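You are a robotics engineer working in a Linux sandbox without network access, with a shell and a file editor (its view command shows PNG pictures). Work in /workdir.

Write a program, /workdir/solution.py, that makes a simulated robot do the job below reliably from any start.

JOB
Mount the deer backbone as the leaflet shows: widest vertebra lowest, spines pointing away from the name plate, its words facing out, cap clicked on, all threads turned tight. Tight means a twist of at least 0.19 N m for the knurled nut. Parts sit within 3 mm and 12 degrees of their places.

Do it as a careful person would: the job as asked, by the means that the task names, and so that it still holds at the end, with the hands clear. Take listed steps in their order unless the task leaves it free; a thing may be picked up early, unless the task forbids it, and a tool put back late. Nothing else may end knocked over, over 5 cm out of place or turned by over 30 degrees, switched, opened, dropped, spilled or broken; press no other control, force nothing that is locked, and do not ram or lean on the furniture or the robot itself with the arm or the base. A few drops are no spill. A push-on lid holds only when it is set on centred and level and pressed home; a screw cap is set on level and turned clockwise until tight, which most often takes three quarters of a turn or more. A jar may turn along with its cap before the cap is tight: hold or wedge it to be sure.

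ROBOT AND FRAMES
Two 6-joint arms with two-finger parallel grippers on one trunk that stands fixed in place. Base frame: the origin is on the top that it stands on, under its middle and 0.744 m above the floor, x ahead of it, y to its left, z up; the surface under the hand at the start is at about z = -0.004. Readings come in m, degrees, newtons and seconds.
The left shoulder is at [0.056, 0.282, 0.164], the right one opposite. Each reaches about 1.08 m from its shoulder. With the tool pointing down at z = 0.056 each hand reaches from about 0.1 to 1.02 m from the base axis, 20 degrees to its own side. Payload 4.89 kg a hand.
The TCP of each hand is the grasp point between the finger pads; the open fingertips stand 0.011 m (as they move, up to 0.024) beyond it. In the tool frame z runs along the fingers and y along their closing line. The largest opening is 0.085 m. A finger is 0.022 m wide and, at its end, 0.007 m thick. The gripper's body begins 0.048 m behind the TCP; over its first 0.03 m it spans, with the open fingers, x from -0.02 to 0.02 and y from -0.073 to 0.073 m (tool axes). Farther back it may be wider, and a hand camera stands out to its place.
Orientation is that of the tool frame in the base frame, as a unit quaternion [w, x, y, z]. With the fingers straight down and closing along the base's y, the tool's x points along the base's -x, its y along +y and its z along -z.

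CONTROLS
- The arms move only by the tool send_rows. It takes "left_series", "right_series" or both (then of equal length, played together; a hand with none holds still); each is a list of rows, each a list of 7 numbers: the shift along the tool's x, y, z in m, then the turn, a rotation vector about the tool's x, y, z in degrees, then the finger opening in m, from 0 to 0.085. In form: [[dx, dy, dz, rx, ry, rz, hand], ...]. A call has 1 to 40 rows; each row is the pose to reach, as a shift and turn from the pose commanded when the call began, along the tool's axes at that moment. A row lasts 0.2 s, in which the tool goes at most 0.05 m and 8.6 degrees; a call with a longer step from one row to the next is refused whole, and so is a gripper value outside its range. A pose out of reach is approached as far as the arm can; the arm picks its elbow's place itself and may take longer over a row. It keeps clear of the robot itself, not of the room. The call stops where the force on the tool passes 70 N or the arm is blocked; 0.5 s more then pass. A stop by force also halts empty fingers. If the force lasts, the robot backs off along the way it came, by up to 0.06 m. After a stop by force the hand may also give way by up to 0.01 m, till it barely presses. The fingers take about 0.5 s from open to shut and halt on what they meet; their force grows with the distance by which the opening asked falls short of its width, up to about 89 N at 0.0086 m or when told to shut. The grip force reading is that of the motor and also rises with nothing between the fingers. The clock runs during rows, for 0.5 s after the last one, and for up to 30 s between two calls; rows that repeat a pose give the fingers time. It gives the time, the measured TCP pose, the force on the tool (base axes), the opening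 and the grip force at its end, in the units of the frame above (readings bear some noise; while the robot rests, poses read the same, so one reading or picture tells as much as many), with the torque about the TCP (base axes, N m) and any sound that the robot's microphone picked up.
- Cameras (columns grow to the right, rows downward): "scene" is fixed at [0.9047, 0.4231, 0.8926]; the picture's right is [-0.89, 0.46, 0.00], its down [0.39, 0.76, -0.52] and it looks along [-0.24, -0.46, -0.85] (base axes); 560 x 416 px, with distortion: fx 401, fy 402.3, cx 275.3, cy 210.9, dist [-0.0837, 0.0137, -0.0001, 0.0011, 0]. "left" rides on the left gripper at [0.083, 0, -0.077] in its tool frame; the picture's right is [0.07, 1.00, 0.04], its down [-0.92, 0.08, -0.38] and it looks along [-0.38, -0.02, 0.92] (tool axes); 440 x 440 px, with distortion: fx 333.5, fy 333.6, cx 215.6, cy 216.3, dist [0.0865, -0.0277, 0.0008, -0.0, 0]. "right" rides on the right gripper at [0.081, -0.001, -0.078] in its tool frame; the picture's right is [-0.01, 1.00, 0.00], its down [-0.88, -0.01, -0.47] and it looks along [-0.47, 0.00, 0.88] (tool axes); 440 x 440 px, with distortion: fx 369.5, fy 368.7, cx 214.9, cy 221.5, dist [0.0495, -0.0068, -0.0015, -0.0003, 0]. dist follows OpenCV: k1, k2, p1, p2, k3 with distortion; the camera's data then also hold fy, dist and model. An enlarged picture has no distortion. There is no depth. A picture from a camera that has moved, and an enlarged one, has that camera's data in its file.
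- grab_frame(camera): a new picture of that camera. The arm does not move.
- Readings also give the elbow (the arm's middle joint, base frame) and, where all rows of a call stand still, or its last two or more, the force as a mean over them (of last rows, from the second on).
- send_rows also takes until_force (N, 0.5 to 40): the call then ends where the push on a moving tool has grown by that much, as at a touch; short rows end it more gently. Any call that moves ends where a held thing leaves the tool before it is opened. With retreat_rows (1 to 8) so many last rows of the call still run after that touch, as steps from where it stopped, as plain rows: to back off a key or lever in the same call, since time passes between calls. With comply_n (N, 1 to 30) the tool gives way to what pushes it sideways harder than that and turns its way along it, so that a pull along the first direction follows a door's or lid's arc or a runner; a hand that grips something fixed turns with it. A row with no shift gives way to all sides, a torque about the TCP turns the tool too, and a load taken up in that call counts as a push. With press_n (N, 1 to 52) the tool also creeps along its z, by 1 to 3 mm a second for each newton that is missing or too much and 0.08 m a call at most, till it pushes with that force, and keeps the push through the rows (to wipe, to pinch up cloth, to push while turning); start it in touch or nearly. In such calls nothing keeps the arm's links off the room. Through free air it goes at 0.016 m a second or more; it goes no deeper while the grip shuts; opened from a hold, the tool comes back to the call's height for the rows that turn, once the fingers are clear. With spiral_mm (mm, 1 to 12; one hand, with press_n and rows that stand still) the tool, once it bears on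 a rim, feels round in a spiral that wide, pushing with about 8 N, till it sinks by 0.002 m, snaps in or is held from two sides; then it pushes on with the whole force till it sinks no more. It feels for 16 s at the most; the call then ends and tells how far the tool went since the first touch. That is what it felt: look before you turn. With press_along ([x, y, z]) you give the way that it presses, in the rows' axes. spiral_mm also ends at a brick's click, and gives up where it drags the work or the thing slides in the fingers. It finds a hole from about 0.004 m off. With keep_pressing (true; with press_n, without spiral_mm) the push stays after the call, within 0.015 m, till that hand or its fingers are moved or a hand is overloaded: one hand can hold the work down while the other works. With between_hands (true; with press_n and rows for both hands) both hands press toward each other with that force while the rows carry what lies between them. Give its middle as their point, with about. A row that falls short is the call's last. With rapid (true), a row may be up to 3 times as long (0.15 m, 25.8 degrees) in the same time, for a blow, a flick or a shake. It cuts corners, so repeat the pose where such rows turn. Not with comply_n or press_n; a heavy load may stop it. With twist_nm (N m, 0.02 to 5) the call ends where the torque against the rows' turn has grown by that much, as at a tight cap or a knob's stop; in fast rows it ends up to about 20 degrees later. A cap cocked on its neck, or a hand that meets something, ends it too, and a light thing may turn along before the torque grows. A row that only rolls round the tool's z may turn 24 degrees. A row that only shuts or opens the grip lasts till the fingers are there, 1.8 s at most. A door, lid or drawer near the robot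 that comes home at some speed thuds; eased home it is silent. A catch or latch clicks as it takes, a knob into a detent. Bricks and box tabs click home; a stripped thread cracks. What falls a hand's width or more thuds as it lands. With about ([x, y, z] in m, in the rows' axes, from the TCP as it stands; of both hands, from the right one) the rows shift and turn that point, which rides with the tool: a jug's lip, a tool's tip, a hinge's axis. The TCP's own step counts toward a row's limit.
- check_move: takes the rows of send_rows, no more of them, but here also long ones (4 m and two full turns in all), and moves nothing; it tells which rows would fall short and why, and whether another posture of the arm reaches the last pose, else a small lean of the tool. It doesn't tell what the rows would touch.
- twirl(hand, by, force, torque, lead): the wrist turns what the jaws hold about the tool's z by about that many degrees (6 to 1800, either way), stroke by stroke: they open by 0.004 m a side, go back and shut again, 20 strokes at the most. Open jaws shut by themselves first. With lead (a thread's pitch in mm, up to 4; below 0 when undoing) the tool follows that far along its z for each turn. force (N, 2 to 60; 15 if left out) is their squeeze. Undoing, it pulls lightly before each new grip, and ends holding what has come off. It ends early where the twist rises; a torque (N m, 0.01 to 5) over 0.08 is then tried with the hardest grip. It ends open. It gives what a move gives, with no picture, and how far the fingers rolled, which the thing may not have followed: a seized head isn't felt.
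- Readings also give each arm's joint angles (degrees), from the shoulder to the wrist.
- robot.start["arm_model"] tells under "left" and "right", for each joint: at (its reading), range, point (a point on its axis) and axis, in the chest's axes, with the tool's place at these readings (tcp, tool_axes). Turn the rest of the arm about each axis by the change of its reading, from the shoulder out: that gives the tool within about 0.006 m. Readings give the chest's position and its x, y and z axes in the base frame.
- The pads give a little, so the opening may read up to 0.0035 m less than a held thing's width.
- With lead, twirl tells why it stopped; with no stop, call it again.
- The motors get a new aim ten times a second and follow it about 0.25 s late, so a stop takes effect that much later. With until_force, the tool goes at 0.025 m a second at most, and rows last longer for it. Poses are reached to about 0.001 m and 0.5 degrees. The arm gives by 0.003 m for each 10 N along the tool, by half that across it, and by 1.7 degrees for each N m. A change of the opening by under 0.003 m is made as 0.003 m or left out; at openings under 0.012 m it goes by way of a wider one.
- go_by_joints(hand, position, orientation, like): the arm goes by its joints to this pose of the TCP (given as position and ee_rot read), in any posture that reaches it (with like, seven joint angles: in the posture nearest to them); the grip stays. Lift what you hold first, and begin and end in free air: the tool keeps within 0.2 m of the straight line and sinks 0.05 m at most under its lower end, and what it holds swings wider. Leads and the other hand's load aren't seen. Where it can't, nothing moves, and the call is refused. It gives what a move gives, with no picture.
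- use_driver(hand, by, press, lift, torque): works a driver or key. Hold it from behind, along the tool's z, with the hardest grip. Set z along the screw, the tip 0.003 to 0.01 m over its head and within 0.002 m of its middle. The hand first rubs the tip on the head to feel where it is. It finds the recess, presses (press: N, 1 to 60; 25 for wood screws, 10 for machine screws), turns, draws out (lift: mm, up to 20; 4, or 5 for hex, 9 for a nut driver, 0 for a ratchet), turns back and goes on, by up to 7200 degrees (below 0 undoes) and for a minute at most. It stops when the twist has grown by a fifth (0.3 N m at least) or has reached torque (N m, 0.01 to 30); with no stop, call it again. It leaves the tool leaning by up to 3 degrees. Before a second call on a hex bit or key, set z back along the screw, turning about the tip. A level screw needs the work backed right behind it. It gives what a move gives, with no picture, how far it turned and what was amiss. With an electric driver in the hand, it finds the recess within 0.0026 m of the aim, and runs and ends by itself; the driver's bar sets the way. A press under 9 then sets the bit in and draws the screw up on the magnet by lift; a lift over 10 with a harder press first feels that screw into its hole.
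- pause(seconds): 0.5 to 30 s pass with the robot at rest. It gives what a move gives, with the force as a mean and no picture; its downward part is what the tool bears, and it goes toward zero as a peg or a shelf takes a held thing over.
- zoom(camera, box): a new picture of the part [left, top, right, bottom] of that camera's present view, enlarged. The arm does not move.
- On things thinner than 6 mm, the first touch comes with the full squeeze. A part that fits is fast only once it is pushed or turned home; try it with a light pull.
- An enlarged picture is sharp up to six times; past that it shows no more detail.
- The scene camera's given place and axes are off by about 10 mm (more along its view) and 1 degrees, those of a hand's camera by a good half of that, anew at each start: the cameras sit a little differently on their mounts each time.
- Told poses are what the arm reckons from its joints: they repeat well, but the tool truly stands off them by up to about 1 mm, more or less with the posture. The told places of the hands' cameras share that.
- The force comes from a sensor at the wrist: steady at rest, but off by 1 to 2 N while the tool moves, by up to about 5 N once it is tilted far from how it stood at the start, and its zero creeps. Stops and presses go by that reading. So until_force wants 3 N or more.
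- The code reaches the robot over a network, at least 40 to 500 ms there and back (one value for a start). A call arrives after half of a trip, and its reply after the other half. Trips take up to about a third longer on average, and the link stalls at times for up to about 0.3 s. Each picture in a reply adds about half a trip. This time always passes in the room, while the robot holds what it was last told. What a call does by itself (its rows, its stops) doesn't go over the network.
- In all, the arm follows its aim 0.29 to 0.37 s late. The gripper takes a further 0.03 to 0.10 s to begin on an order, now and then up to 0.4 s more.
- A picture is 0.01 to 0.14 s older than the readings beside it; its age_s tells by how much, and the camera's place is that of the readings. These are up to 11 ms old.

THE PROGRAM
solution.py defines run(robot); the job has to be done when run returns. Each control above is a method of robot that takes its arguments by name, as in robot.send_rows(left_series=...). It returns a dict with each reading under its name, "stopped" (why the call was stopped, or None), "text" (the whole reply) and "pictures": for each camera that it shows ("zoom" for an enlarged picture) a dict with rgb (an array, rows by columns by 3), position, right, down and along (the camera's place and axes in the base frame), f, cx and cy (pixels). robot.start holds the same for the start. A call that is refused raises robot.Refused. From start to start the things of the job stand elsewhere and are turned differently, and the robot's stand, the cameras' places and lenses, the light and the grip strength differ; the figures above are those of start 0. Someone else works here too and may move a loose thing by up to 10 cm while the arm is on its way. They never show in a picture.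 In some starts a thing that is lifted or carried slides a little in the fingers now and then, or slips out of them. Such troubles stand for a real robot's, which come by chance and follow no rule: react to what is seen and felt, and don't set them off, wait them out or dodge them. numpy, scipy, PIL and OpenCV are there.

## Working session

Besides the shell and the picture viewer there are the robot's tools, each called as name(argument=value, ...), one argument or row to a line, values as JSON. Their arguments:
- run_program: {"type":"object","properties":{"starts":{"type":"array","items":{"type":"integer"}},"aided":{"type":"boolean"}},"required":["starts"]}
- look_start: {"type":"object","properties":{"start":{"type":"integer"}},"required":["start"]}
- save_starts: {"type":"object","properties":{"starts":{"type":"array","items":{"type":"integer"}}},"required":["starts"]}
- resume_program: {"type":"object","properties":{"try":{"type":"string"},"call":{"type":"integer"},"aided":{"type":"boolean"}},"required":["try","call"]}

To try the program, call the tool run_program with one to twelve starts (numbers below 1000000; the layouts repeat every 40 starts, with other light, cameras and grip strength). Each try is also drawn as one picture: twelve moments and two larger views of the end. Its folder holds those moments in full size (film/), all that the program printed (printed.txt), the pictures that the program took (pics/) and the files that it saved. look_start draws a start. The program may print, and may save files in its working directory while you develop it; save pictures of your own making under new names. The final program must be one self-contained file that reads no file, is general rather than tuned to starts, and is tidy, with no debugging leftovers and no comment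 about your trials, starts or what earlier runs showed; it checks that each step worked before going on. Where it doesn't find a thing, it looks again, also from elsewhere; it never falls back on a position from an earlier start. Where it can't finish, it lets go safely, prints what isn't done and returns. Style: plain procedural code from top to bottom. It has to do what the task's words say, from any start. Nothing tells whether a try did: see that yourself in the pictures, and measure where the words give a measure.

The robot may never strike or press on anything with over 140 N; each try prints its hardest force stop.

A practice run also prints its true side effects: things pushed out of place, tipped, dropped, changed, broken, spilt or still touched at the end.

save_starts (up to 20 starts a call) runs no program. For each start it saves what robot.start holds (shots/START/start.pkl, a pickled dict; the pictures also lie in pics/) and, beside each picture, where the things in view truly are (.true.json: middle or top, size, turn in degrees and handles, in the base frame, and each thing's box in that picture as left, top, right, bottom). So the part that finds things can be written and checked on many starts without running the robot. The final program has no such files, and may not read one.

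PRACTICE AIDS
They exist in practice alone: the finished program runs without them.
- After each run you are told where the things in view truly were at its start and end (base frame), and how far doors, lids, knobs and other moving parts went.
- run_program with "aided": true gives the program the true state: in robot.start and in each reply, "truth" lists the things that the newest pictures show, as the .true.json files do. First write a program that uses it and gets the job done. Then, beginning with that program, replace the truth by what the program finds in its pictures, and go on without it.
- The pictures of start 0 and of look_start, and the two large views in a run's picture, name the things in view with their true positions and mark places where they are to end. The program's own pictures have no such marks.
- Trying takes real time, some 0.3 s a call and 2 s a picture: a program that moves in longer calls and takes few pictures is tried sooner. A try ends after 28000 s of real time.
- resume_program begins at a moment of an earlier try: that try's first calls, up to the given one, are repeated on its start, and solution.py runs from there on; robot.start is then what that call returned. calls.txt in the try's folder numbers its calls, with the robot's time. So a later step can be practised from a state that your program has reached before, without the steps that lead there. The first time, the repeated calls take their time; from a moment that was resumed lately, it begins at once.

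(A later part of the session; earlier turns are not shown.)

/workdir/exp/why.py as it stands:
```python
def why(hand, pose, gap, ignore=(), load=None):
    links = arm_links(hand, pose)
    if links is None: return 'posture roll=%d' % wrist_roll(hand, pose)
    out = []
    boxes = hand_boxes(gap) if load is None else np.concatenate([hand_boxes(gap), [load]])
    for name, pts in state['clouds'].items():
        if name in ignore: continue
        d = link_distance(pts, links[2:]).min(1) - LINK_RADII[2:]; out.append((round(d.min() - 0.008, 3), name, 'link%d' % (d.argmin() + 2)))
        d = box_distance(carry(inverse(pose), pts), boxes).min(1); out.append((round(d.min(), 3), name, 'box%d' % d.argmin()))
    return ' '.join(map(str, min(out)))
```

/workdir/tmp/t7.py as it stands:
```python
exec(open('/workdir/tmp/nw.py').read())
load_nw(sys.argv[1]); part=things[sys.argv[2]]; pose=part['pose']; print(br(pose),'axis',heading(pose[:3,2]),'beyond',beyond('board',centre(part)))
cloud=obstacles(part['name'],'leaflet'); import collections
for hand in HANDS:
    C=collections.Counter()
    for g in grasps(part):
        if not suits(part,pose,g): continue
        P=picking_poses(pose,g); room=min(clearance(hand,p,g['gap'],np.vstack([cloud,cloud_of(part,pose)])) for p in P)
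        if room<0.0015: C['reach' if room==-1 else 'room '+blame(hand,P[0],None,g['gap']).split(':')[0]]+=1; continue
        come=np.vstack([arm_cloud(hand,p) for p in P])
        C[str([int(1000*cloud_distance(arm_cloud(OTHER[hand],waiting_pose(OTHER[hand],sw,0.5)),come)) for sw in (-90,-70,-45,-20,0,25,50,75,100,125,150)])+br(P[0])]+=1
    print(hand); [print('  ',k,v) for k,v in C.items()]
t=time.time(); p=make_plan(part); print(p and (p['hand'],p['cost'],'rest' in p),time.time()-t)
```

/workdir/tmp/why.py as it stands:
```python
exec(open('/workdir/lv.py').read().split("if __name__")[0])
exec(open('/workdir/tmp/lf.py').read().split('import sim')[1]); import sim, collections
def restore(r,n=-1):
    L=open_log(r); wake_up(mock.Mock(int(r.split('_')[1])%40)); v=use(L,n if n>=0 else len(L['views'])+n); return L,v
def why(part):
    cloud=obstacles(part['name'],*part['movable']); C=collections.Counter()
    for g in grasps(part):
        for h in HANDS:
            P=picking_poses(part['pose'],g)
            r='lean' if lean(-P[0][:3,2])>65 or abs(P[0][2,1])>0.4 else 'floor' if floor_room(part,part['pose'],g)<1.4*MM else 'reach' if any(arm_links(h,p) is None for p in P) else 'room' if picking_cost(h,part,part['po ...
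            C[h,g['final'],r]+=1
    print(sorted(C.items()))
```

```bash
cd /workdir && cat tmp/nw.py; OMP_NUM_THREADS=1 python tmp/t7.py runs/045_start112/noway676.pkl cap | cut -c1-200 | head -50; sed -n 1100,1320p runs/045_start112/log.txt | cut -c1-230 | grep -v "^ *\["
```

```text
exec(open('/workdir/tmp/why.py').read())
def load_nw(f):
    G,st,th=pickle.load(open(f,'rb')); state.update(st); things.clear(); things.update(th); return G
def blame(hand,pose,load=None,gap=0.06):
    if arm_links(hand,pose) is None: return 'REACH'
    o=OTHER[hand]; C={t['name']:cloud_of(t,t['pose']) for t in placed()}; C['other']=arm_cloud(o,tool(o)); C['fixed']=obstacles(*things)
    r,n=min((clearance(hand,pose,gap,c,load),n) for n,c in C.items()); return f'{n}:{r*1000:.0f}'
def trace(hand,stations,load=None):
    return ' '.join(k for k,_ in itertools.groupby(blame(hand,p,load) for a,b in itertools.pairwise(stations) for p in [a]+(between(hand,a,b,0.04,15) or [])))
def br(x): return f'<{x[0,3]*1000:.0f} {x[1,3]*1000:.0f} {x[2,3]*1000:.0f} y{heading(x[:3,0]):.0f} l{lean(x[:3,2]):.0f}>'
<58 265 -5 y4 l4> axis -116.64668151226601 beyond 0.04012587937093809
left
   reach 74
   room cap 46
   room fixed 8
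right
   room cap 18
   reach 28
   room other 54
   room fixed 28
None 1.6025257110595703
  962.0 c546     . r 16 {'twist_nm': 0.07} <388.4 -15.0 245.6 y52.0 l179.9> g21.6/25.6 G 30.7 F [-1.2, -5.1, 0.2] Q 0.01   other [0.8, 0.4, 18.5] 
  963.3 c547     . r 1  <388.6 -13.9 246.5 y52.0 l179.9> g35.6/36.0 G 0.1 F [-0.2, -2.3, -0.2] Q -0.01   other [1.0, 0.5, 18.4] 
  967.5 c548     . r 16  <388.0 -13.6 246.4 y20.6 l179.8> g35.6/36.0 G 0.1 F [0.5, -1.6, -0.1] Q -0.01   other [0.9, 0.4, 18.6] 
  968.7 c549     . r 1  <388.2 -13.8 245.4 y20.0 l179.8> g35.6/36.0 G 0.1 F [0.0, -1.6, 0.2] Q 0.0   other [1.1, 0.3, 18.6] 
  970.1 c550     . r 1  <388.3 -14.6 245.6 y20.0 l179.7> g21.6/25.6 G 31.1 F [-0.2, -2.1, -0.2] Q -0.01   other [1.4, 0.4, 18.5] 
  976.2 c551     . r 16 {'twist_nm': 0.07} <388.4 -14.7 245.2 y51.8 l179.9> g21.6/25.6 G 30.4 F [0.2, -5.4, 0.5] Q 0.02   other [1.1, 0.5, 18.8] 
  977.4 c552     . r 1  <388.5 -14.8 246.1 y51.8 l179.9> g35.6/36.0 G 0.0 F [0.0, -2.1, 0.5] Q -0.01   other [1.2, 0.3, 18.7] 
  981.6 c553     . r 16  <388.0 -14.0 245.6 y20.2 l179.5> g35.6/36.0 G 0.0 F [-0.1, -1.4, 0.7] Q 0.0   other [1.1, 0.5, 18.8] 
  982.8 c554     . r 1  <388.0 -14.0 245.6 y20.1 l179.5> g35.6/36.0 G 0.0 F [-0.1, -1.5, 0.6] Q -0.01   other [1.2, 0.5, 18.9] 
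  984.1 c555     . r 1  <388.3 -14.5 246.0 y20.1 l179.9> g21.6/25.6 G 31.6 F [0.2, -1.6, 0.8] Q 0.0   other [1.2, 0.7, 18.8] 
  990.3 c556     . r 16 {'twist_nm': 0.07} <388.3 -15.0 245.1 y51.8 l179.9> g21.6/25.6 G 30.4 F [-0.3, -4.0, -0.1] Q 0.02   other [1.1, 0.8, 18.6] 
  991.7 c557     . r 1  <388.4 -13.7 246.3 y51.8 l179.8> g35.6/36.0 G 0.1 F [0.2, -1.6, 0.0] Q -0.01   other [0.9, 0.5, 18.5] 
  995.9 c558     . r 16  <387.7 -13.6 246.1 y20.5 l179.7> g35.6/36.0 G 0.1 F [-0.6, -1.8, 0.7] Q -0.02   other [1.4, 0.9, 18.5] 
  997.0 c559     . r 1  <387.6 -13.9 246.2 y20.0 l179.7> g35.6/36.0 G 0.1 F [-0.2, -1.8, 0.6] Q -0.01   other [1.5, 0.7, 18.4] 
  998.4 c560     . r 1  <388.0 -14.7 246.2 y19.9 l179.8> g21.6/25.9 G 31.3 F [0.8, -2.7, 0.7] Q 0.0   other [1.0, 0.7, 18.6] 
 1002.2 c561     . r 16 {'twist_nm': 0.07} <389.1 -14.8 245.7 y136.7 l179.7> g21.6/25.9 G 30.8 F [0.4, -1.8, 0.3] Q -0.1  stopped in row 11 (right hand): the torque grew by the amount asked; t other [1.3, 0.3, 18.7] 
 1003.7 c562     . r 3  <389.1 -14.8 245.7 y131.4 l179.8> g21.6/25.9 G 31.1 F [0.3, -2.5, 1.7] Q 0.09   other [1.0, 0.8, 18.8] 
 1005.1 c563     . r 1  <389.1 -14.8 245.8 y131.4 l179.8> g35.6/36.0 G 0.0 F [-0.2, -2.5, 1.7] Q -0.01   other [0.9, 0.5, 18.6] 
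 1008.7 c564     . r 13  <388.7 -14.8 245.6 y19.7 l179.8> g35.6/36.0 G 0.1 F [1.0, -1.8, 0.4] Q -0.01   other [1.4, 0.7, 18.5] 
 1010.2 c565     . r 1  <388.5 -14.4 246.0 y19.6 l179.7> g0.0/25.9 G 80.0 F [0.5, -0.1, 1.0] Q -0.01   other [1.2, 0.4, 18.6] 
 1010.2 c565     bear_down right 0.0000 0.4000 0.0015
 1010.2 c565       = bear_down None cpu 0.0
 1011.8 c566     . r 3  <388.6 -14.3 246.0 y14.0 l179.8> g0.0/25.9 G 79.8 F [-3.3, -0.8, 0.0] Q 0.11   other [1.6, 0.4, 18.4] 
 1013.3 c567     . r 3  <388.7 -14.3 246.0 y8.1 l179.9> g0.0/25.9 G 79.6 F [-4.0, -0.6, 0.8] Q 0.17   other [1.7, 0.3, 18.4] 
 1014.9 c568     . r 3  <388.7 -14.3 246.0 y2.2 l179.8> g0.0/25.9 G 79.4 F [-2.8, -1.1, 0.4] Q 0.17   other [1.9, 0.4, 18.4] 
 1016.4 c569     . r 3  <388.8 -14.3 246.0 y-3.7 l179.6> g0.0/25.9 G 79.9 F [0.2, -1.9, 0.2] Q 0.2   other [2.3, 0.1, 17.9] 
 1017.9 c570     . r 3  <388.8 -14.3 246.0 y-9.5 l179.6> g0.0/25.9 G 80.1 F [0.7, -1.6, -0.2] Q 0.2   other [1.7, 0.8, 19.0] 
 1019.5 c571     . r 3  <388.7 -14.2 246.0 y-15.6 l179.7> g0.0/25.6 G 79.6 F [0.2, -2.3, 0.6] Q 0.31   other [2.0, 0.5, 18.6] 
 1021.1 c572     . r 3  <388.8 -14.3 246.0 y-17.5 l179.8> g0.0/25.6 G 80.0 F [1.3, -0.6, 0.8] Q 0.38   other [1.7, 1.1, 19.4] 
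 1022.6 c573     . r 3  <388.8 -14.3 246.0 y-17.5 l179.7> g0.0/25.6 G 79.1 F [1.2, -0.8, 0.7] Q -0.21   other [1.8, 0.9, 18.7] 
 1023.7 c574     . r 1  <388.8 -14.3 246.0 y-17.4 l179.7> g0.0/25.6 G 79.6 F [1.1, -1.3, 0.7] Q -0.09   other [1.9, 0.4, 18.0] 
 1025.1 c575     . r 1  <388.7 -14.3 246.0 y-17.2 l179.7> g46.6/46.4 G 0.0 F [0.7, -1.5, 0.6] Q -0.01   other [2.0, 0.4, 18.3] 
 1026.6 c576     . r 3  <389.3 -14.9 290.6 y-17.2 l179.7> g46.6/46.4 G 0.0 F [0.4, -1.8, 0.7] Q 0.0   other [2.2, 0.5, 18.1] 
 1026.6 c576     = turn_nut True cpu 0.4
 1028.6 c577   . l 5  <388.4 57.1 54.3 y89.8 l144.4> g0.0/0.0 G 57.5 F [1.5, 0.2, 0.1] Q -0.24    
 1030.6 c578   . l 5  <387.3 86.0 88.2 y89.9 l144.4> g0.0/0.0 G 57.0 F [1.7, 0.2, 0.2] Q -0.25    
 1030.6 c578   measure_nut right
 1030.6 c579     fit nut [180] <388.2 -14.3 216.6 y-55.8 l0.0> -> <388.9 -14.2 217.3 y-55.8 l0.0> [0.62]
 1030.6 c579     = measure_nut 0.0007 cpu 0.1
 1030.6 c579   = tighten_nut None cpu 5.0
 1030.6 c579 try_mounting cap
 1030.6 c579   search stand
 1034.8 c581     . r 8  <296.2 -191.5 384.0 y-60.0 l179.7> g46.6/46.4 G 0.1 F [0.2, -2.0, 0.4] Q 0.0    
 1037.9 c583     . l 9  <276.7 93.8 352.5 y140.1 l172.0> g85.0/84.8 G 0.0 F [1.0, 0.6, -0.3] Q -0.08    
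 1037.9 c584     scan view181 [0.3889, -0.0142, 0.0027] [stand]
 1037.9 c585       recognise [stand] view182 [219.9928, 221.307]
 1037.9 c585         = recognise [[0.2708 stand3 <387.0 -10.9 3.1 y-56.4 l0.0>]] cpu 0.6
 1037.9 c586       recognise [stand] view183 [219.5501, 221.146]
 1037.9 c586         = recognise [[0.5634 stand3 <388.9 -13.8 2.8 y-56.6 l0.0>]] cpu 0.6
 1037.9 c586       = scan [[0.2708 stand3 <387.0 -10.9 3.1 y-56.4 l0.0>] [0.5634 stand3 <388.9 -13.8 2.8 y-56.6 l0.0>]] cpu 4.8
 1037.9 c586     = search [view181] cpu 5.5
 1037.9 c586   search cap
 1037.9 c586     = search [] cpu 0.0
 1037.9 c586   make_plan cap
 1037.9 c586     moving_plan cap <0.0 0.0 0.0 y0.0 l90.0> <function make_plan.<locals>.mounting_cost at 0x7fe2d8fc1da0>
 1037.9 c586       = moving_plan {cost=12.6709 hand=left grasp={pose=<0.0 20.2 0.3 y90.0 l50.0> width=0.0141 gap=0.0271 cost=4.9500 final=False} rest=<192.4 202.8 9.8 y180.0 l90.0>} cpu 3.8
 1037.9 c586     = make_plan {cost=12.6709 hand=left grasp={pose=<0.0 20.2 0.3 y90.0 l50.0> width=0.0141 gap=0.0271 cost=4.9500 final=False} rest=<192.4 202.8 9.8 y180.0 l90.0>} cpu 4.0
 1037.9 c586   look_closely left cap 115.8034
 1051.7 c588     . l 9  <162.4 288.2 127.0 y115.8 l157.7> g85.0/84.8 G 0.1 F [0.2, 0.8, 1.0] Q 0.01    
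 1051.7 c590     refit_board [view185]
 1051.7 c590       fit board [185] <429.3 -17.7 2.7 y121.9 l0.0> -> <431.1 -19.1 2.7 y121.7 l0.0> [0.98]
 1051.7 c590       fit board [185] <429.3 -17.7 2.7 y121.9 l0.0> -> <431.0 -19.2 2.7 y121.7 l0.0> [0.98]
 1051.7 c590       fit board [185] <429.3 -17.7 2.7 y121.9 l0.0> -> <431.0 -19.2 2.7 y121.7 l0.0> [0.98]
 1051.7 c590       = refit_board None cpu 0.1
 1051.7 c590     fit cap [184] <142.4 308.1 -4.3 y-154.2 l90.0> -> <142.3 309.1 -3.6 y-154.1 l88.9> [0.48]
 1051.7 c590     fit cap [184] <142.3 309.1 -3.4 y-154.1 l90.0> -> <142.3 309.0 -3.1 y-154.1 l90.0> [0.48]
 1051.7 c590     recognise [cap] view184 [219.9708, 219.6827]
 1051.7 c590       = recognise [[0.4799 cap3 <142.3 309.0 -3.0 y-154.1 l90.0>]] cpu 0.3
 1051.7 c590     TROUBLE the cap is not where it was
 1051.7 c590   TROUBLE the cap is not where it was
 1051.7 c590 try_mounting cap
 1051.7 c590   search stand
 1051.7 c590     = search [] cpu 0.0
 1051.7 c590   search cap
 1056.3 c592     . l 7  <177.3 292.9 383.4 y139.7 l158.1> g85.0/84.8 G 0.0 F [-0.2, 0.2, 1.2] Q -0.05    
 1056.3 c593     scan view186 [0.1399, 0.3111, 0.0027] [cap]
 1056.3 c594       recognise [bone disc nut cap ..] view187 [219.2071, 221.0987]
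 1056.3 c594         = recognise [[0.0813 bone3 <67.2 245.5 32.8 y93.9 l92.2>] [0.0781 disc3 <105.4 261.5 10.8 y-178.7 l16.3>] [0.2356 nut3 <107.5 255.6 16.4 y31.7 l86.4>] [0.3470 cap3 <103.8 247.1 9.1 y30.9 l85.7>] ..] cpu 2.1
 1056.3 c595       recognise [bone disc nut cap ..] view188 [223.78, 220.4036]
 1056.3 c595         = recognise [[0.1683 bone3 <304.3 382.6 33.3 y-148.1 l88.4>] [0.0659 disc3 <336.7 379.2 8.3 y1.5 l0.0>] [0.2156 nut3 <320.3 387.4 15.7 y32.0 l86.4>] [0.2978 cap3 <335.6 390.9 9.8 y34.9 l84.4>] ..] cpu 2.2
 1056.3 c596       recognise [bone disc nut cap ..] view189 [221.4388, 219.9803]
 1056.3 c596         = recognise [[0.1275 bone3 <116.1 331.5 23.5 y178.6 l89.4>] [0.1348 disc3 <137.5 320.1 -7.2 y1.5 l0.0>] [0.1675 nut3 <143.9 319.9 9.8 y-57.5 l90.0>] [0.5516 cap3 <142.2 309.7 -5.5 y-154.9 l90.3>] ..] cpu 2.1
 1056.3 c596       = scan [[0.0813 bone3 <67.2 245.5 32.8 y93.9 l92.2>] [0.0781 disc3 <105.4 261.5 10.8 y-178.7 l16.3>] [0.2356 nut3 <107.5 255.6 16.4 y31.7 l86.4>] [0.3470 cap3 <103.8 247.1 9.1 y30.9 l85.7>] ..] cpu 6.5
 1056.3 c596     = search [view186] cpu 6.9
 1056.3 c596   make_plan cap
 1056.3 c596     moving_plan cap <0.0 0.0 0.0 y0.0 l90.0> <function make_plan.<locals>.mounting_cost at 0x7fe2d8e34900>
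 1056.3 c596       = moving_plan {cost=12.2370 hand=left grasp={pose=<0.0 20.2 0.3 y90.0 l50.0> width=0.0141 gap=0.0271 cost=4.9500 final=False} rest=<194.7 201.9 9.8 y180.0 l90.0>} cpu 3.6
 1056.3 c596     = make_plan {cost=12.2370 hand=left grasp={pose=<0.0 20.2 0.3 y90.0 l50.0> width=0.0141 gap=0.0271 cost=4.9500 final=False} rest=<194.7 201.9 9.8 y180.0 l90.0>} cpu 3.8
 1056.3 c596   look_closely left cap 115.0792
 1071.7 c598     . l 7  <174.9 300.5 125.4 y140.2 l157.9> g85.0/84.8 G 0.1 F [0.4, 0.6, 1.6] Q -0.01    
 1071.7 c600     refit_board [view191]
 1071.7 c600       fit board [191] <431.1 -19.1 2.7 y121.7 l0.0> -> <431.2 -18.7 2.7 y121.8 l0.0> [0.87]
 1071.7 c600       fit board [191] <431.1 -19.1 2.7 y121.7 l0.0> -> <431.3 -18.6 2.7 y121.8 l0.0> [0.87]
 1071.7 c600       fit board [191] <431.1 -19.1 2.7 y121.7 l0.0> -> <431.3 -18.6 2.7 y121.8 l0.0> [0.87]
 1071.7 c600       = refit_board None cpu 0.1
 1071.7 c600     fit cap [190] <142.4 308.4 -5.5 y-154.9 l90.3> -> <142.3 309.6 -2.8 y-153.6 l88.4> [0.52]
 1071.7 c600     fit cap [190] <142.3 309.6 -2.5 y-153.7 l90.0> -> <142.3 309.5 -2.1 y-153.8 l90.0> [0.51]
 1071.7 c600     recognise [cap] view190 [214.254, 219.6448]
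 1071.7 c600       = recognise [[0.5123 cap3 <142.3 309.5 -2.0 y-153.8 l90.0>]] cpu 0.2
 1071.7 c600     = look_closely view190 cpu 0.8
 1071.7 c600   make_plan cap
 1071.7 c600     moving_plan cap <0.0 0.0 0.0 y0.0 l90.0> <function make_plan.<locals>.mounting_cost at 0x7fe2d8e35f80>
 1071.7 c600       = moving_plan {cost=10.0054 hand=right grasp={pose=<0.0 20.7 0.6 y-90.0 l70.0> width=0.0141 gap=0.0271 cost=2.5000 final=False} rest=<186.9 206.8 9.8 y120.0 l90.0>} cpu 4.2
 1071.7 c600     = make_plan {cost=10.0054 hand=right grasp={pose=<0.0 20.7 0.6 y-90.0 l70.0> width=0.0141 gap=0.0271 cost=2.5000 final=False} rest=<186.9 206.8 9.8 y120.0 l90.0>} cpu 4.4
 1071.7 c600   = try_mounting None cpu 15.9
 1071.7 c600 try_mounting cap
 1071.7 c600   search stand
 1071.7 c600     = search [] cpu 0.0
 1071.7 c600   search cap
 1071.7 c600     = search [] cpu 0.0
 1071.7 c600   make_plan cap
 1071.7 c600     moving_plan cap <0.0 0.0 0.0 y0.0 l90.0> <function make_plan.<locals>.mounting_cost at 0x7fe2d8e36fc0>
 1071.7 c600       = moving_plan {cost=10.0054 hand=right grasp={pose=<0.0 20.7 0.6 y-90.0 l70.0> width=0.0141 gap=0.0271 cost=2.5000 final=False} rest=<186.9 206.8 9.8 y120.0 l90.0>} cpu 4.3
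 1071.7 c600     = make_plan {cost=10.0054 hand=right grasp={pose=<0.0 20.7 0.6 y-90.0 l70.0> width=0.0141 gap=0.0271 cost=2.5000 final=False} rest=<186.9 206.8 9.8 y120.0 l90.0>} cpu 4.5
 1071.7 c600   look_closely right cap -63.8424
 1086.6 c602     . l 14  <177.0 113.2 663.8 y109.1 l179.7> g85.0/84.8 G 0.0 F [1.0, 1.3, 1.3] Q -0.07    
 1091.7 c604     . r 19  <186.4 327.6 136.5 y-159.9 l158.1> g85.0/85.1 G 0.2 F [0.0, -2.0, 0.6] Q -0.09    
 1091.7 c606     refit_board [view193]
 1091.7 c606       fit board [193] <431.2 -18.7 2.7 y121.8 l0.0> -> <430.9 -18.7 2.7 y121.7 l0.0> [0.98]
 1091.7 c606       fit board [193] <431.2 -18.7 2.7 y121.8 l0.0> -> <430.9 -18.7 2.7 y121.7 l0.0> [0.98]
 1091.7 c606       fit board [193] <431.2 -18.7 2.7 y121.8 l0.0> -> <430.9 -18.7 2.7 y121.7 l0.0> [0.98]
 1091.7 c606       = refit_board None cpu 0.1
 1091.7 c606     fit cap [192] <142.3 309.5 -2.0 y-153.8 l90.0> -> <141.9 309.8 -1.0 y-153.5 l89.2> [0.52]
 1091.7 c606     fit cap [192] <141.9 309.8 -0.9 y-153.5 l90.0> -> <141.9 309.8 -0.5 y-153.4 l90.0> [0.52]
 1091.7 c606     recognise [cap] view192 [219.3928, 220.2824]
 1091.7 c606       = recognise [[0.5205 cap3 <141.9 309.8 -0.4 y-153.4 l90.0>]] cpu 0.2
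 1091.7 c606     = look_closely view192 cpu 0.9
 1091.7 c606   make_plan cap
 1091.7 c606     moving_plan cap <0.0 0.0 0.0 y0.0 l90.0> <function make_plan.<locals>.mounting_cost at 0x7fe2dbc62c00>
 1091.7 c606       = moving_plan {cost=12.2472 hand=left grasp={pose=<0.0 20.2 0.3 y90.0 l50.0> width=0.0141 gap=0.0271 cost=4.9500 final=False} rest=<194.6 202.4 9.8 y180.0 l90.0>} cpu 3.6
 1091.7 c606     = make_plan {cost=12.2472 hand=left grasp={pose=<0.0 20.2 0.3 y90.0 l50.0> width=0.0141 gap=0.0271 cost=4.9500 final=False} rest=<194.6 202.4 9.8 y180.0 l90.0>} cpu 3.7
 1091.7 c606   pick_up left cap {pose=<0.0 20.2 0.3 y90.0 l50.0> width=0.0141 gap=0.0271 cost=4.9500 final=False} view192
 1101.2 c608     . r 13  <177.5 -113.7 384.5 y-178.1 l179.8> g85.0/85.1 G 0.1 F [-0.2, -1.9, 0.3] Q -0.03    
 1105.5 c610     . l 15  <141.9 309.3 79.7 y116.7 l139.9> g27.1/27.2 G 0.0 F [-0.9, 0.7, 1.8] Q -0.09    
 1105.5 c611     fit cap [192, 194] <141.9 309.8 -0.4 y-153.4 l90.0> -> <142.2 309.4 -1.1 y-153.5 l89.3> [0.52 0.52]
 1105.5 c611     fit cap [192, 194] <142.2 309.4 -1.0 y-153.6 l90.0> -> <142.2 309.4 -0.8 y-153.6 l90.0> [0.51 0.52]
 1107.9 c612     . l 4  <142.4 309.4 54.4 y116.7 l139.9> g27.1/27.2 G 0.0 F [-0.1, 0.2, 2.3] Q -0.05    
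 1110.5 c613     . l 8 {'until_force': 4} <142.3 309.4 24.4 y115.9 l140.2> g27.1/27.2 G 0.1 F [-0.8, 1.1, 1.5] Q -0.07    
 1112.2 c614     . l 4 {'until_force': 4} <142.3 309.4 19.7 y116.5 l140.1> g27.1/27.2 G 0.0 F [0.0, 0.3, 1.1] Q -0.02    
 1112.2 c614     measure_hold left cap <-13.1 -0.2 15.7 y-89.9 l50.1>
 1112.2 c615       fit cap [195] <-13.1 -0.2 15.7 y-89.9 l50.1> -> <-12.2 -7.1 15.2 y-88.3 l47.4> [0.09]
 1112.2 c615       fit cap [195] <-12.2 -7.1 15.2 y-88.3 l47.4> -> <-11.4 -7.2 14.4 y-89.2 l47.3> [0.07]
 1112.2 c615       = measure_hold None cpu 0.1
 1112.2 c615     TROUBLE the cap has moved
 1113.9 c616   . l 1  <142.2 309.4 19.7 y116.5 l140.1> g27.1/27.2 G 0.0 F [-0.4, 0.1, 1.1] Q -0.06    
 1115.4 c617   . l 3  <141.5 309.4 79.2 y116.5 l140.2> g27.1/27.2 G 0.0 F [-0.2, 0.6, 0.5] Q -0.05    
 1115.4 c617   TROUBLE the cap has moved
 1115.4 c617 try_mounting cap
 1115.4 c617   search stand
 1115.4 c617     = search [] cpu 0.0
 1115.4 c617   search cap
 1115.4 c617     = search [] cpu 0.0
 1115.4 c617   make_plan cap
 1115.4 c617     moving_plan cap <0.0 0.0 0.0 y0.0 l90.0> <function make_plan.<locals>.mounting_cost at 0x7fe2d8e37ec0>
 1115.4 c617       = moving_plan {cost=9.3050 hand=right grasp={pose=<0.0 20.7 0.6 y-90.0 l70.0> width=0.0141 gap=0.0271 cost=2.5000 final=False} rest=<190.0 203.6 9.8 y150.0 l90.0>} cpu 3.9
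 1115.4 c617     = make_plan {cost=9.3050 hand=right grasp={pose=<0.0 20.7 0.6 y-90.0 l70.0> width=0.0141 gap=0.0271 cost=2.5000 final=False} rest=<190.0 203.6 9.8 y150.0 l90.0>} cpu 4.1
 1115.4 c617   look_closely right cap -63.5925
 1124.5 c619     . l 16  <40.1 92.9 664.1 y84.8 l179.6> g27.1/27.2 G 0.1 F [0.8, 0.8, 0.7] Q -0.04    
 1128.2 c621     . r 12  <170.7 280.4 138.5 y140.1 l158.0> g85.0/85.1 G 0.1 F [-0.6, -2.6, -0.4] Q -0.14    
 1128.2 c623     refit_board [view197]
 1128.2 c623       fit board [197] <430.9 -18.7 2.7 y121.7 l0.0> -> <431.0 -18.7 2.7 y121.8 l0.0> [0.63]
 1128.2 c623       fit board [197] <430.9 -18.7 2.7 y121.7 l0.0> -> <431.1 -18.6 2.7 y121.8 l0.0> [0.63]
 1128.2 c623       fit board [197] <430.9 -18.7 2.7 y121.7 l0.0> -> <431.1 -18.6 2.7 y121.8 l0.0> [0.63]
 1128.2 c623       = refit_board None cpu 0.1
 1128.2 c623     fit cap [196] <141.8 307.3 -0.8 y-153.6 l90.0> -> <141.8 307.1 0.9 y-155.7 l90.0> [0.05]
 1128.2 c623     fit cap [196] <141.8 307.1 0.9 y-155.7 l90.0> -> <141.8 307.1 2.1 y-155.8 l90.0> [0.05]
 1128.2 c623     recognise [cap] view196 [220.2964, 222.342]
 1128.2 c623       = recognise [[0.2904 cap3 <159.5 330.6 2.1 y-90.0 l95.6>]] cpu 0.2
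 1128.2 c623     TROUBLE the cap is not where it was
 1128.2 c623   TROUBLE the cap is not where it was
 1128.2 c623 try_mounting cap
 1128.2 c623   search stand
 1128.2 c623     = search [] cpu 0.0
 1128.2 c623   search cap
 1133.6 c625     . r 12  <177.7 -113.3 383.8 y125.0 l179.9> g85.0/85.1 G 0.0 F [0.4, -1.8, -0.3] Q -0.02    
 1136.7 c627     . l 9  <145.8 268.7 384.0 y80.1 l158.0> g85.0/85.1 G 0.1 F [-0.4, 1.1, 0.7] Q -0.06    
 1136.7 c628     scan view198 [0.1422, 0.3094, 0.0027] [cap]
 1136.7 c629       recognise [bone disc nut cap ..] view199 [220.7689, 219.3443]
 1136.7 c629         = recognise [[0.1380 bone3 <122.2 268.9 32.0 y-148.7 l87.6>] [0.0613 disc3 <114.2 241.0 11.8 y87.3 l0.0>] [0.2339 nut3 <107.6 255.0 16.2 y31.4 l86.7>] [0.3498 cap3 <103.9 246.7 10.0 y31.0 l86.0>] ..] cpu 2.1
 1136.7 c630       recognise [bone disc nut cap ..] view200 [223.3988, 219.9382]
 1136.7 c630         = recognise [[0.1772 bone3 <304.6 382.2 33.3 y-148.9 l88.7>] [0.0699 disc3 <335.1 378.2 12.0 y-2.4 l0.0>] [0.2156 nut3 <315.2 383.8 16.0 y32.0 l86.4>] [0.2943 cap3 <335.7 390.7 9.6 y34.7 l85.0>] ..] cpu 2.0
 1136.7 c631       recognise [bone disc nut cap ..] view201 [221.0475, 220.0055]
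 1136.7 c631         = recognise [[0.0788 bone3 <58.7 246.1 23.6 y-53.2 l90.0>] [0.1126 disc3 <55.9 265.2 2.2 y-30.5 l18.5>] [0.1084 nut3 <57.9 263.5 5.2 y1.9 l180.0>] [0.8250 cap3 <55.4 263.7 -11.8 y-0.5 l7.3>] ..] cpu 2.0
 1136.7 c631       = scan [[0.1380 bone3 <122.2 268.9 32.0 y-148.7 l87.6>] [0.0613 disc3 <114.2 241.0 11.8 y87.3 l0.0>] [0.2339 nut3 <107.6 255.0 16.2 y31.4 l86.7>] [0.3498 cap3 <103.9 246.7 10.0 y31.0 l86.0>] ..] cpu 6.2
 1136.7 c631     = search [view198] cpu 6.8
 1136.7 c631   make_plan cap
 1136.7 c631     moving_plan cap <0.0 0.0 0.0 y0.0 l90.0> <function make_plan.<locals>.mounting_cost at 0x7fe2dbc62c00>
 1136.7 c631       = moving_plan None cpu 0.3
 1136.7 c631     moving_plan cap <0.0 0.0 0.0 y118.4 l7.3> functools.partial(<function make_plan.<locals>.tipping_cost at 0x7fe2d994a2a0>, array([[ 1.,  0.,  0.,  0.],
 1136.7 c631       = moving_plan None cpu 1.0
 1136.7 c631     = make_plan None cpu 1.8
 1136.7 c631   look_closely left cap 0
 1149.7 c633     . l 7  <85.7 235.0 127.4 y120.2 l158.1> g85.0/85.1 G 0.1 F [0.6, 0.5, 1.0] Q 0.03    
 1149.7 c635     refit_board [view203]
 1149.7 c635       fit board [203] <431.0 -18.7 2.7 y121.8 l0.0> -> <430.4 -18.9 2.7 y121.8 l0.0> [0.95]
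 1149.7 c635       fit board [203] <431.0 -18.7 2.7 y121.8 l0.0> -> <430.2 -19.0 2.7 y121.7 l0.0> [0.97]
 1149.7 c635       fit board [203] <431.0 -18.7 2.7 y121.8 l0.0> -> <430.2 -19.1 2.7 y121.7 l0.0> [0.97]
 1149.7 c635       = refit_board None cpu 0.0
 1149.7 c635     fit cap [202] <56.2 264.1 -11.8 y118.4 l7.3> -> <57.1 264.3 -4.6 y118.4 l2.5> [0.81]
 1149.7 c635     fit cap [202] <57.2 264.7 -4.6 y118.4 l0.0> -> <57.2 264.6 -4.3 y118.2 l0.0> [0.81]
 1149.7 c635     recognise [cap] view202 [225.57, 221.0758]
 1149.7 c635       = recognise [[0.8106 cap3 <57.2 264.6 -4.3 y-0.2 l0.0>]] cpu 0.2
 1149.7 c635     = look_closely view202 cpu 0.7
 1149.7 c635   make_plan cap
 1149.7 c635     moving_plan cap <0.0 0.0 0.0 y0.0 l90.0> <function make_plan.<locals>.mounting_cost at 0x7fe2dbc62c00>
 1149.7 c635       = moving_plan None cpu 0.3
 1149.7 c635     moving_plan cap <0.0 0.0 0.0 y-0.2 l0.0> functools.partial(<function make_plan.<locals>.tipping_cost at 0x7fe2d8e36160>, array([[ 1.,  0.,  0.,  0.],
 1149.7 c635       = moving_plan {cost=13.4272 hand=left grasp={pose=<10.1 -5.8 24.1 y150.0 l123.0> width=0.0141 gap=0.0271 cost=3.8500 final=False} rest=<193.9 211.0 2.7 y-0.2 l0.0>} cpu 4.9
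 1149.7 c635     = make_plan {cost=13.4272 hand=left grasp={pose=<10.1 -5.8 24.1 y150.0 l123.0> width=0.0141 gap=0.0271 cost=3.8500 final=False} rest=<193.9 211.0 2.7 y-0.2 l0.0>} cpu 5.6
 1149.7 c635   pick_up left cap {pose=<10.1 -5.8 24.1 y150.0 l123.0> width=0.0141 gap=0.0271 cost=3.8500 final=False} view202
 1159.5 c637     . l 10  <75.1 249.4 127.8 y137.7 l136.8> g27.1/26.8 G 0.1 F [0.3, 0.6, 1.7] Q 0.01  stopped in row 6 (left hand): the arm was blocked (arm near the robot'  {'stops so far': 1}
 1159.5 c637     TROUBLE stopped in row 6 (left hand): the arm was blocked (arm near the robot's body); the commanded pose is now the measured one
 1160.7 c638   . l 1  <74.9 249.5 127.8 y137.7 l136.8> g27.1/26.8 G 0.1 F [0.0, 0.6, 1.5] Q 0.0    {'stops so far': 1}
 1162.0 c639   . l 3  <75.4 250.2 145.2 y137.6 l136.9> g27.1/26.8 G 0.0 F [-0.5, -0.1, 1.3] Q -0.08    {'left hand out of reach, approached as far as the arm can': "row 2 (row 2: the arm would meet the robot's body; short by 0.022
 1162.0 c639   TROUBLE the arm fell short of its goal
```

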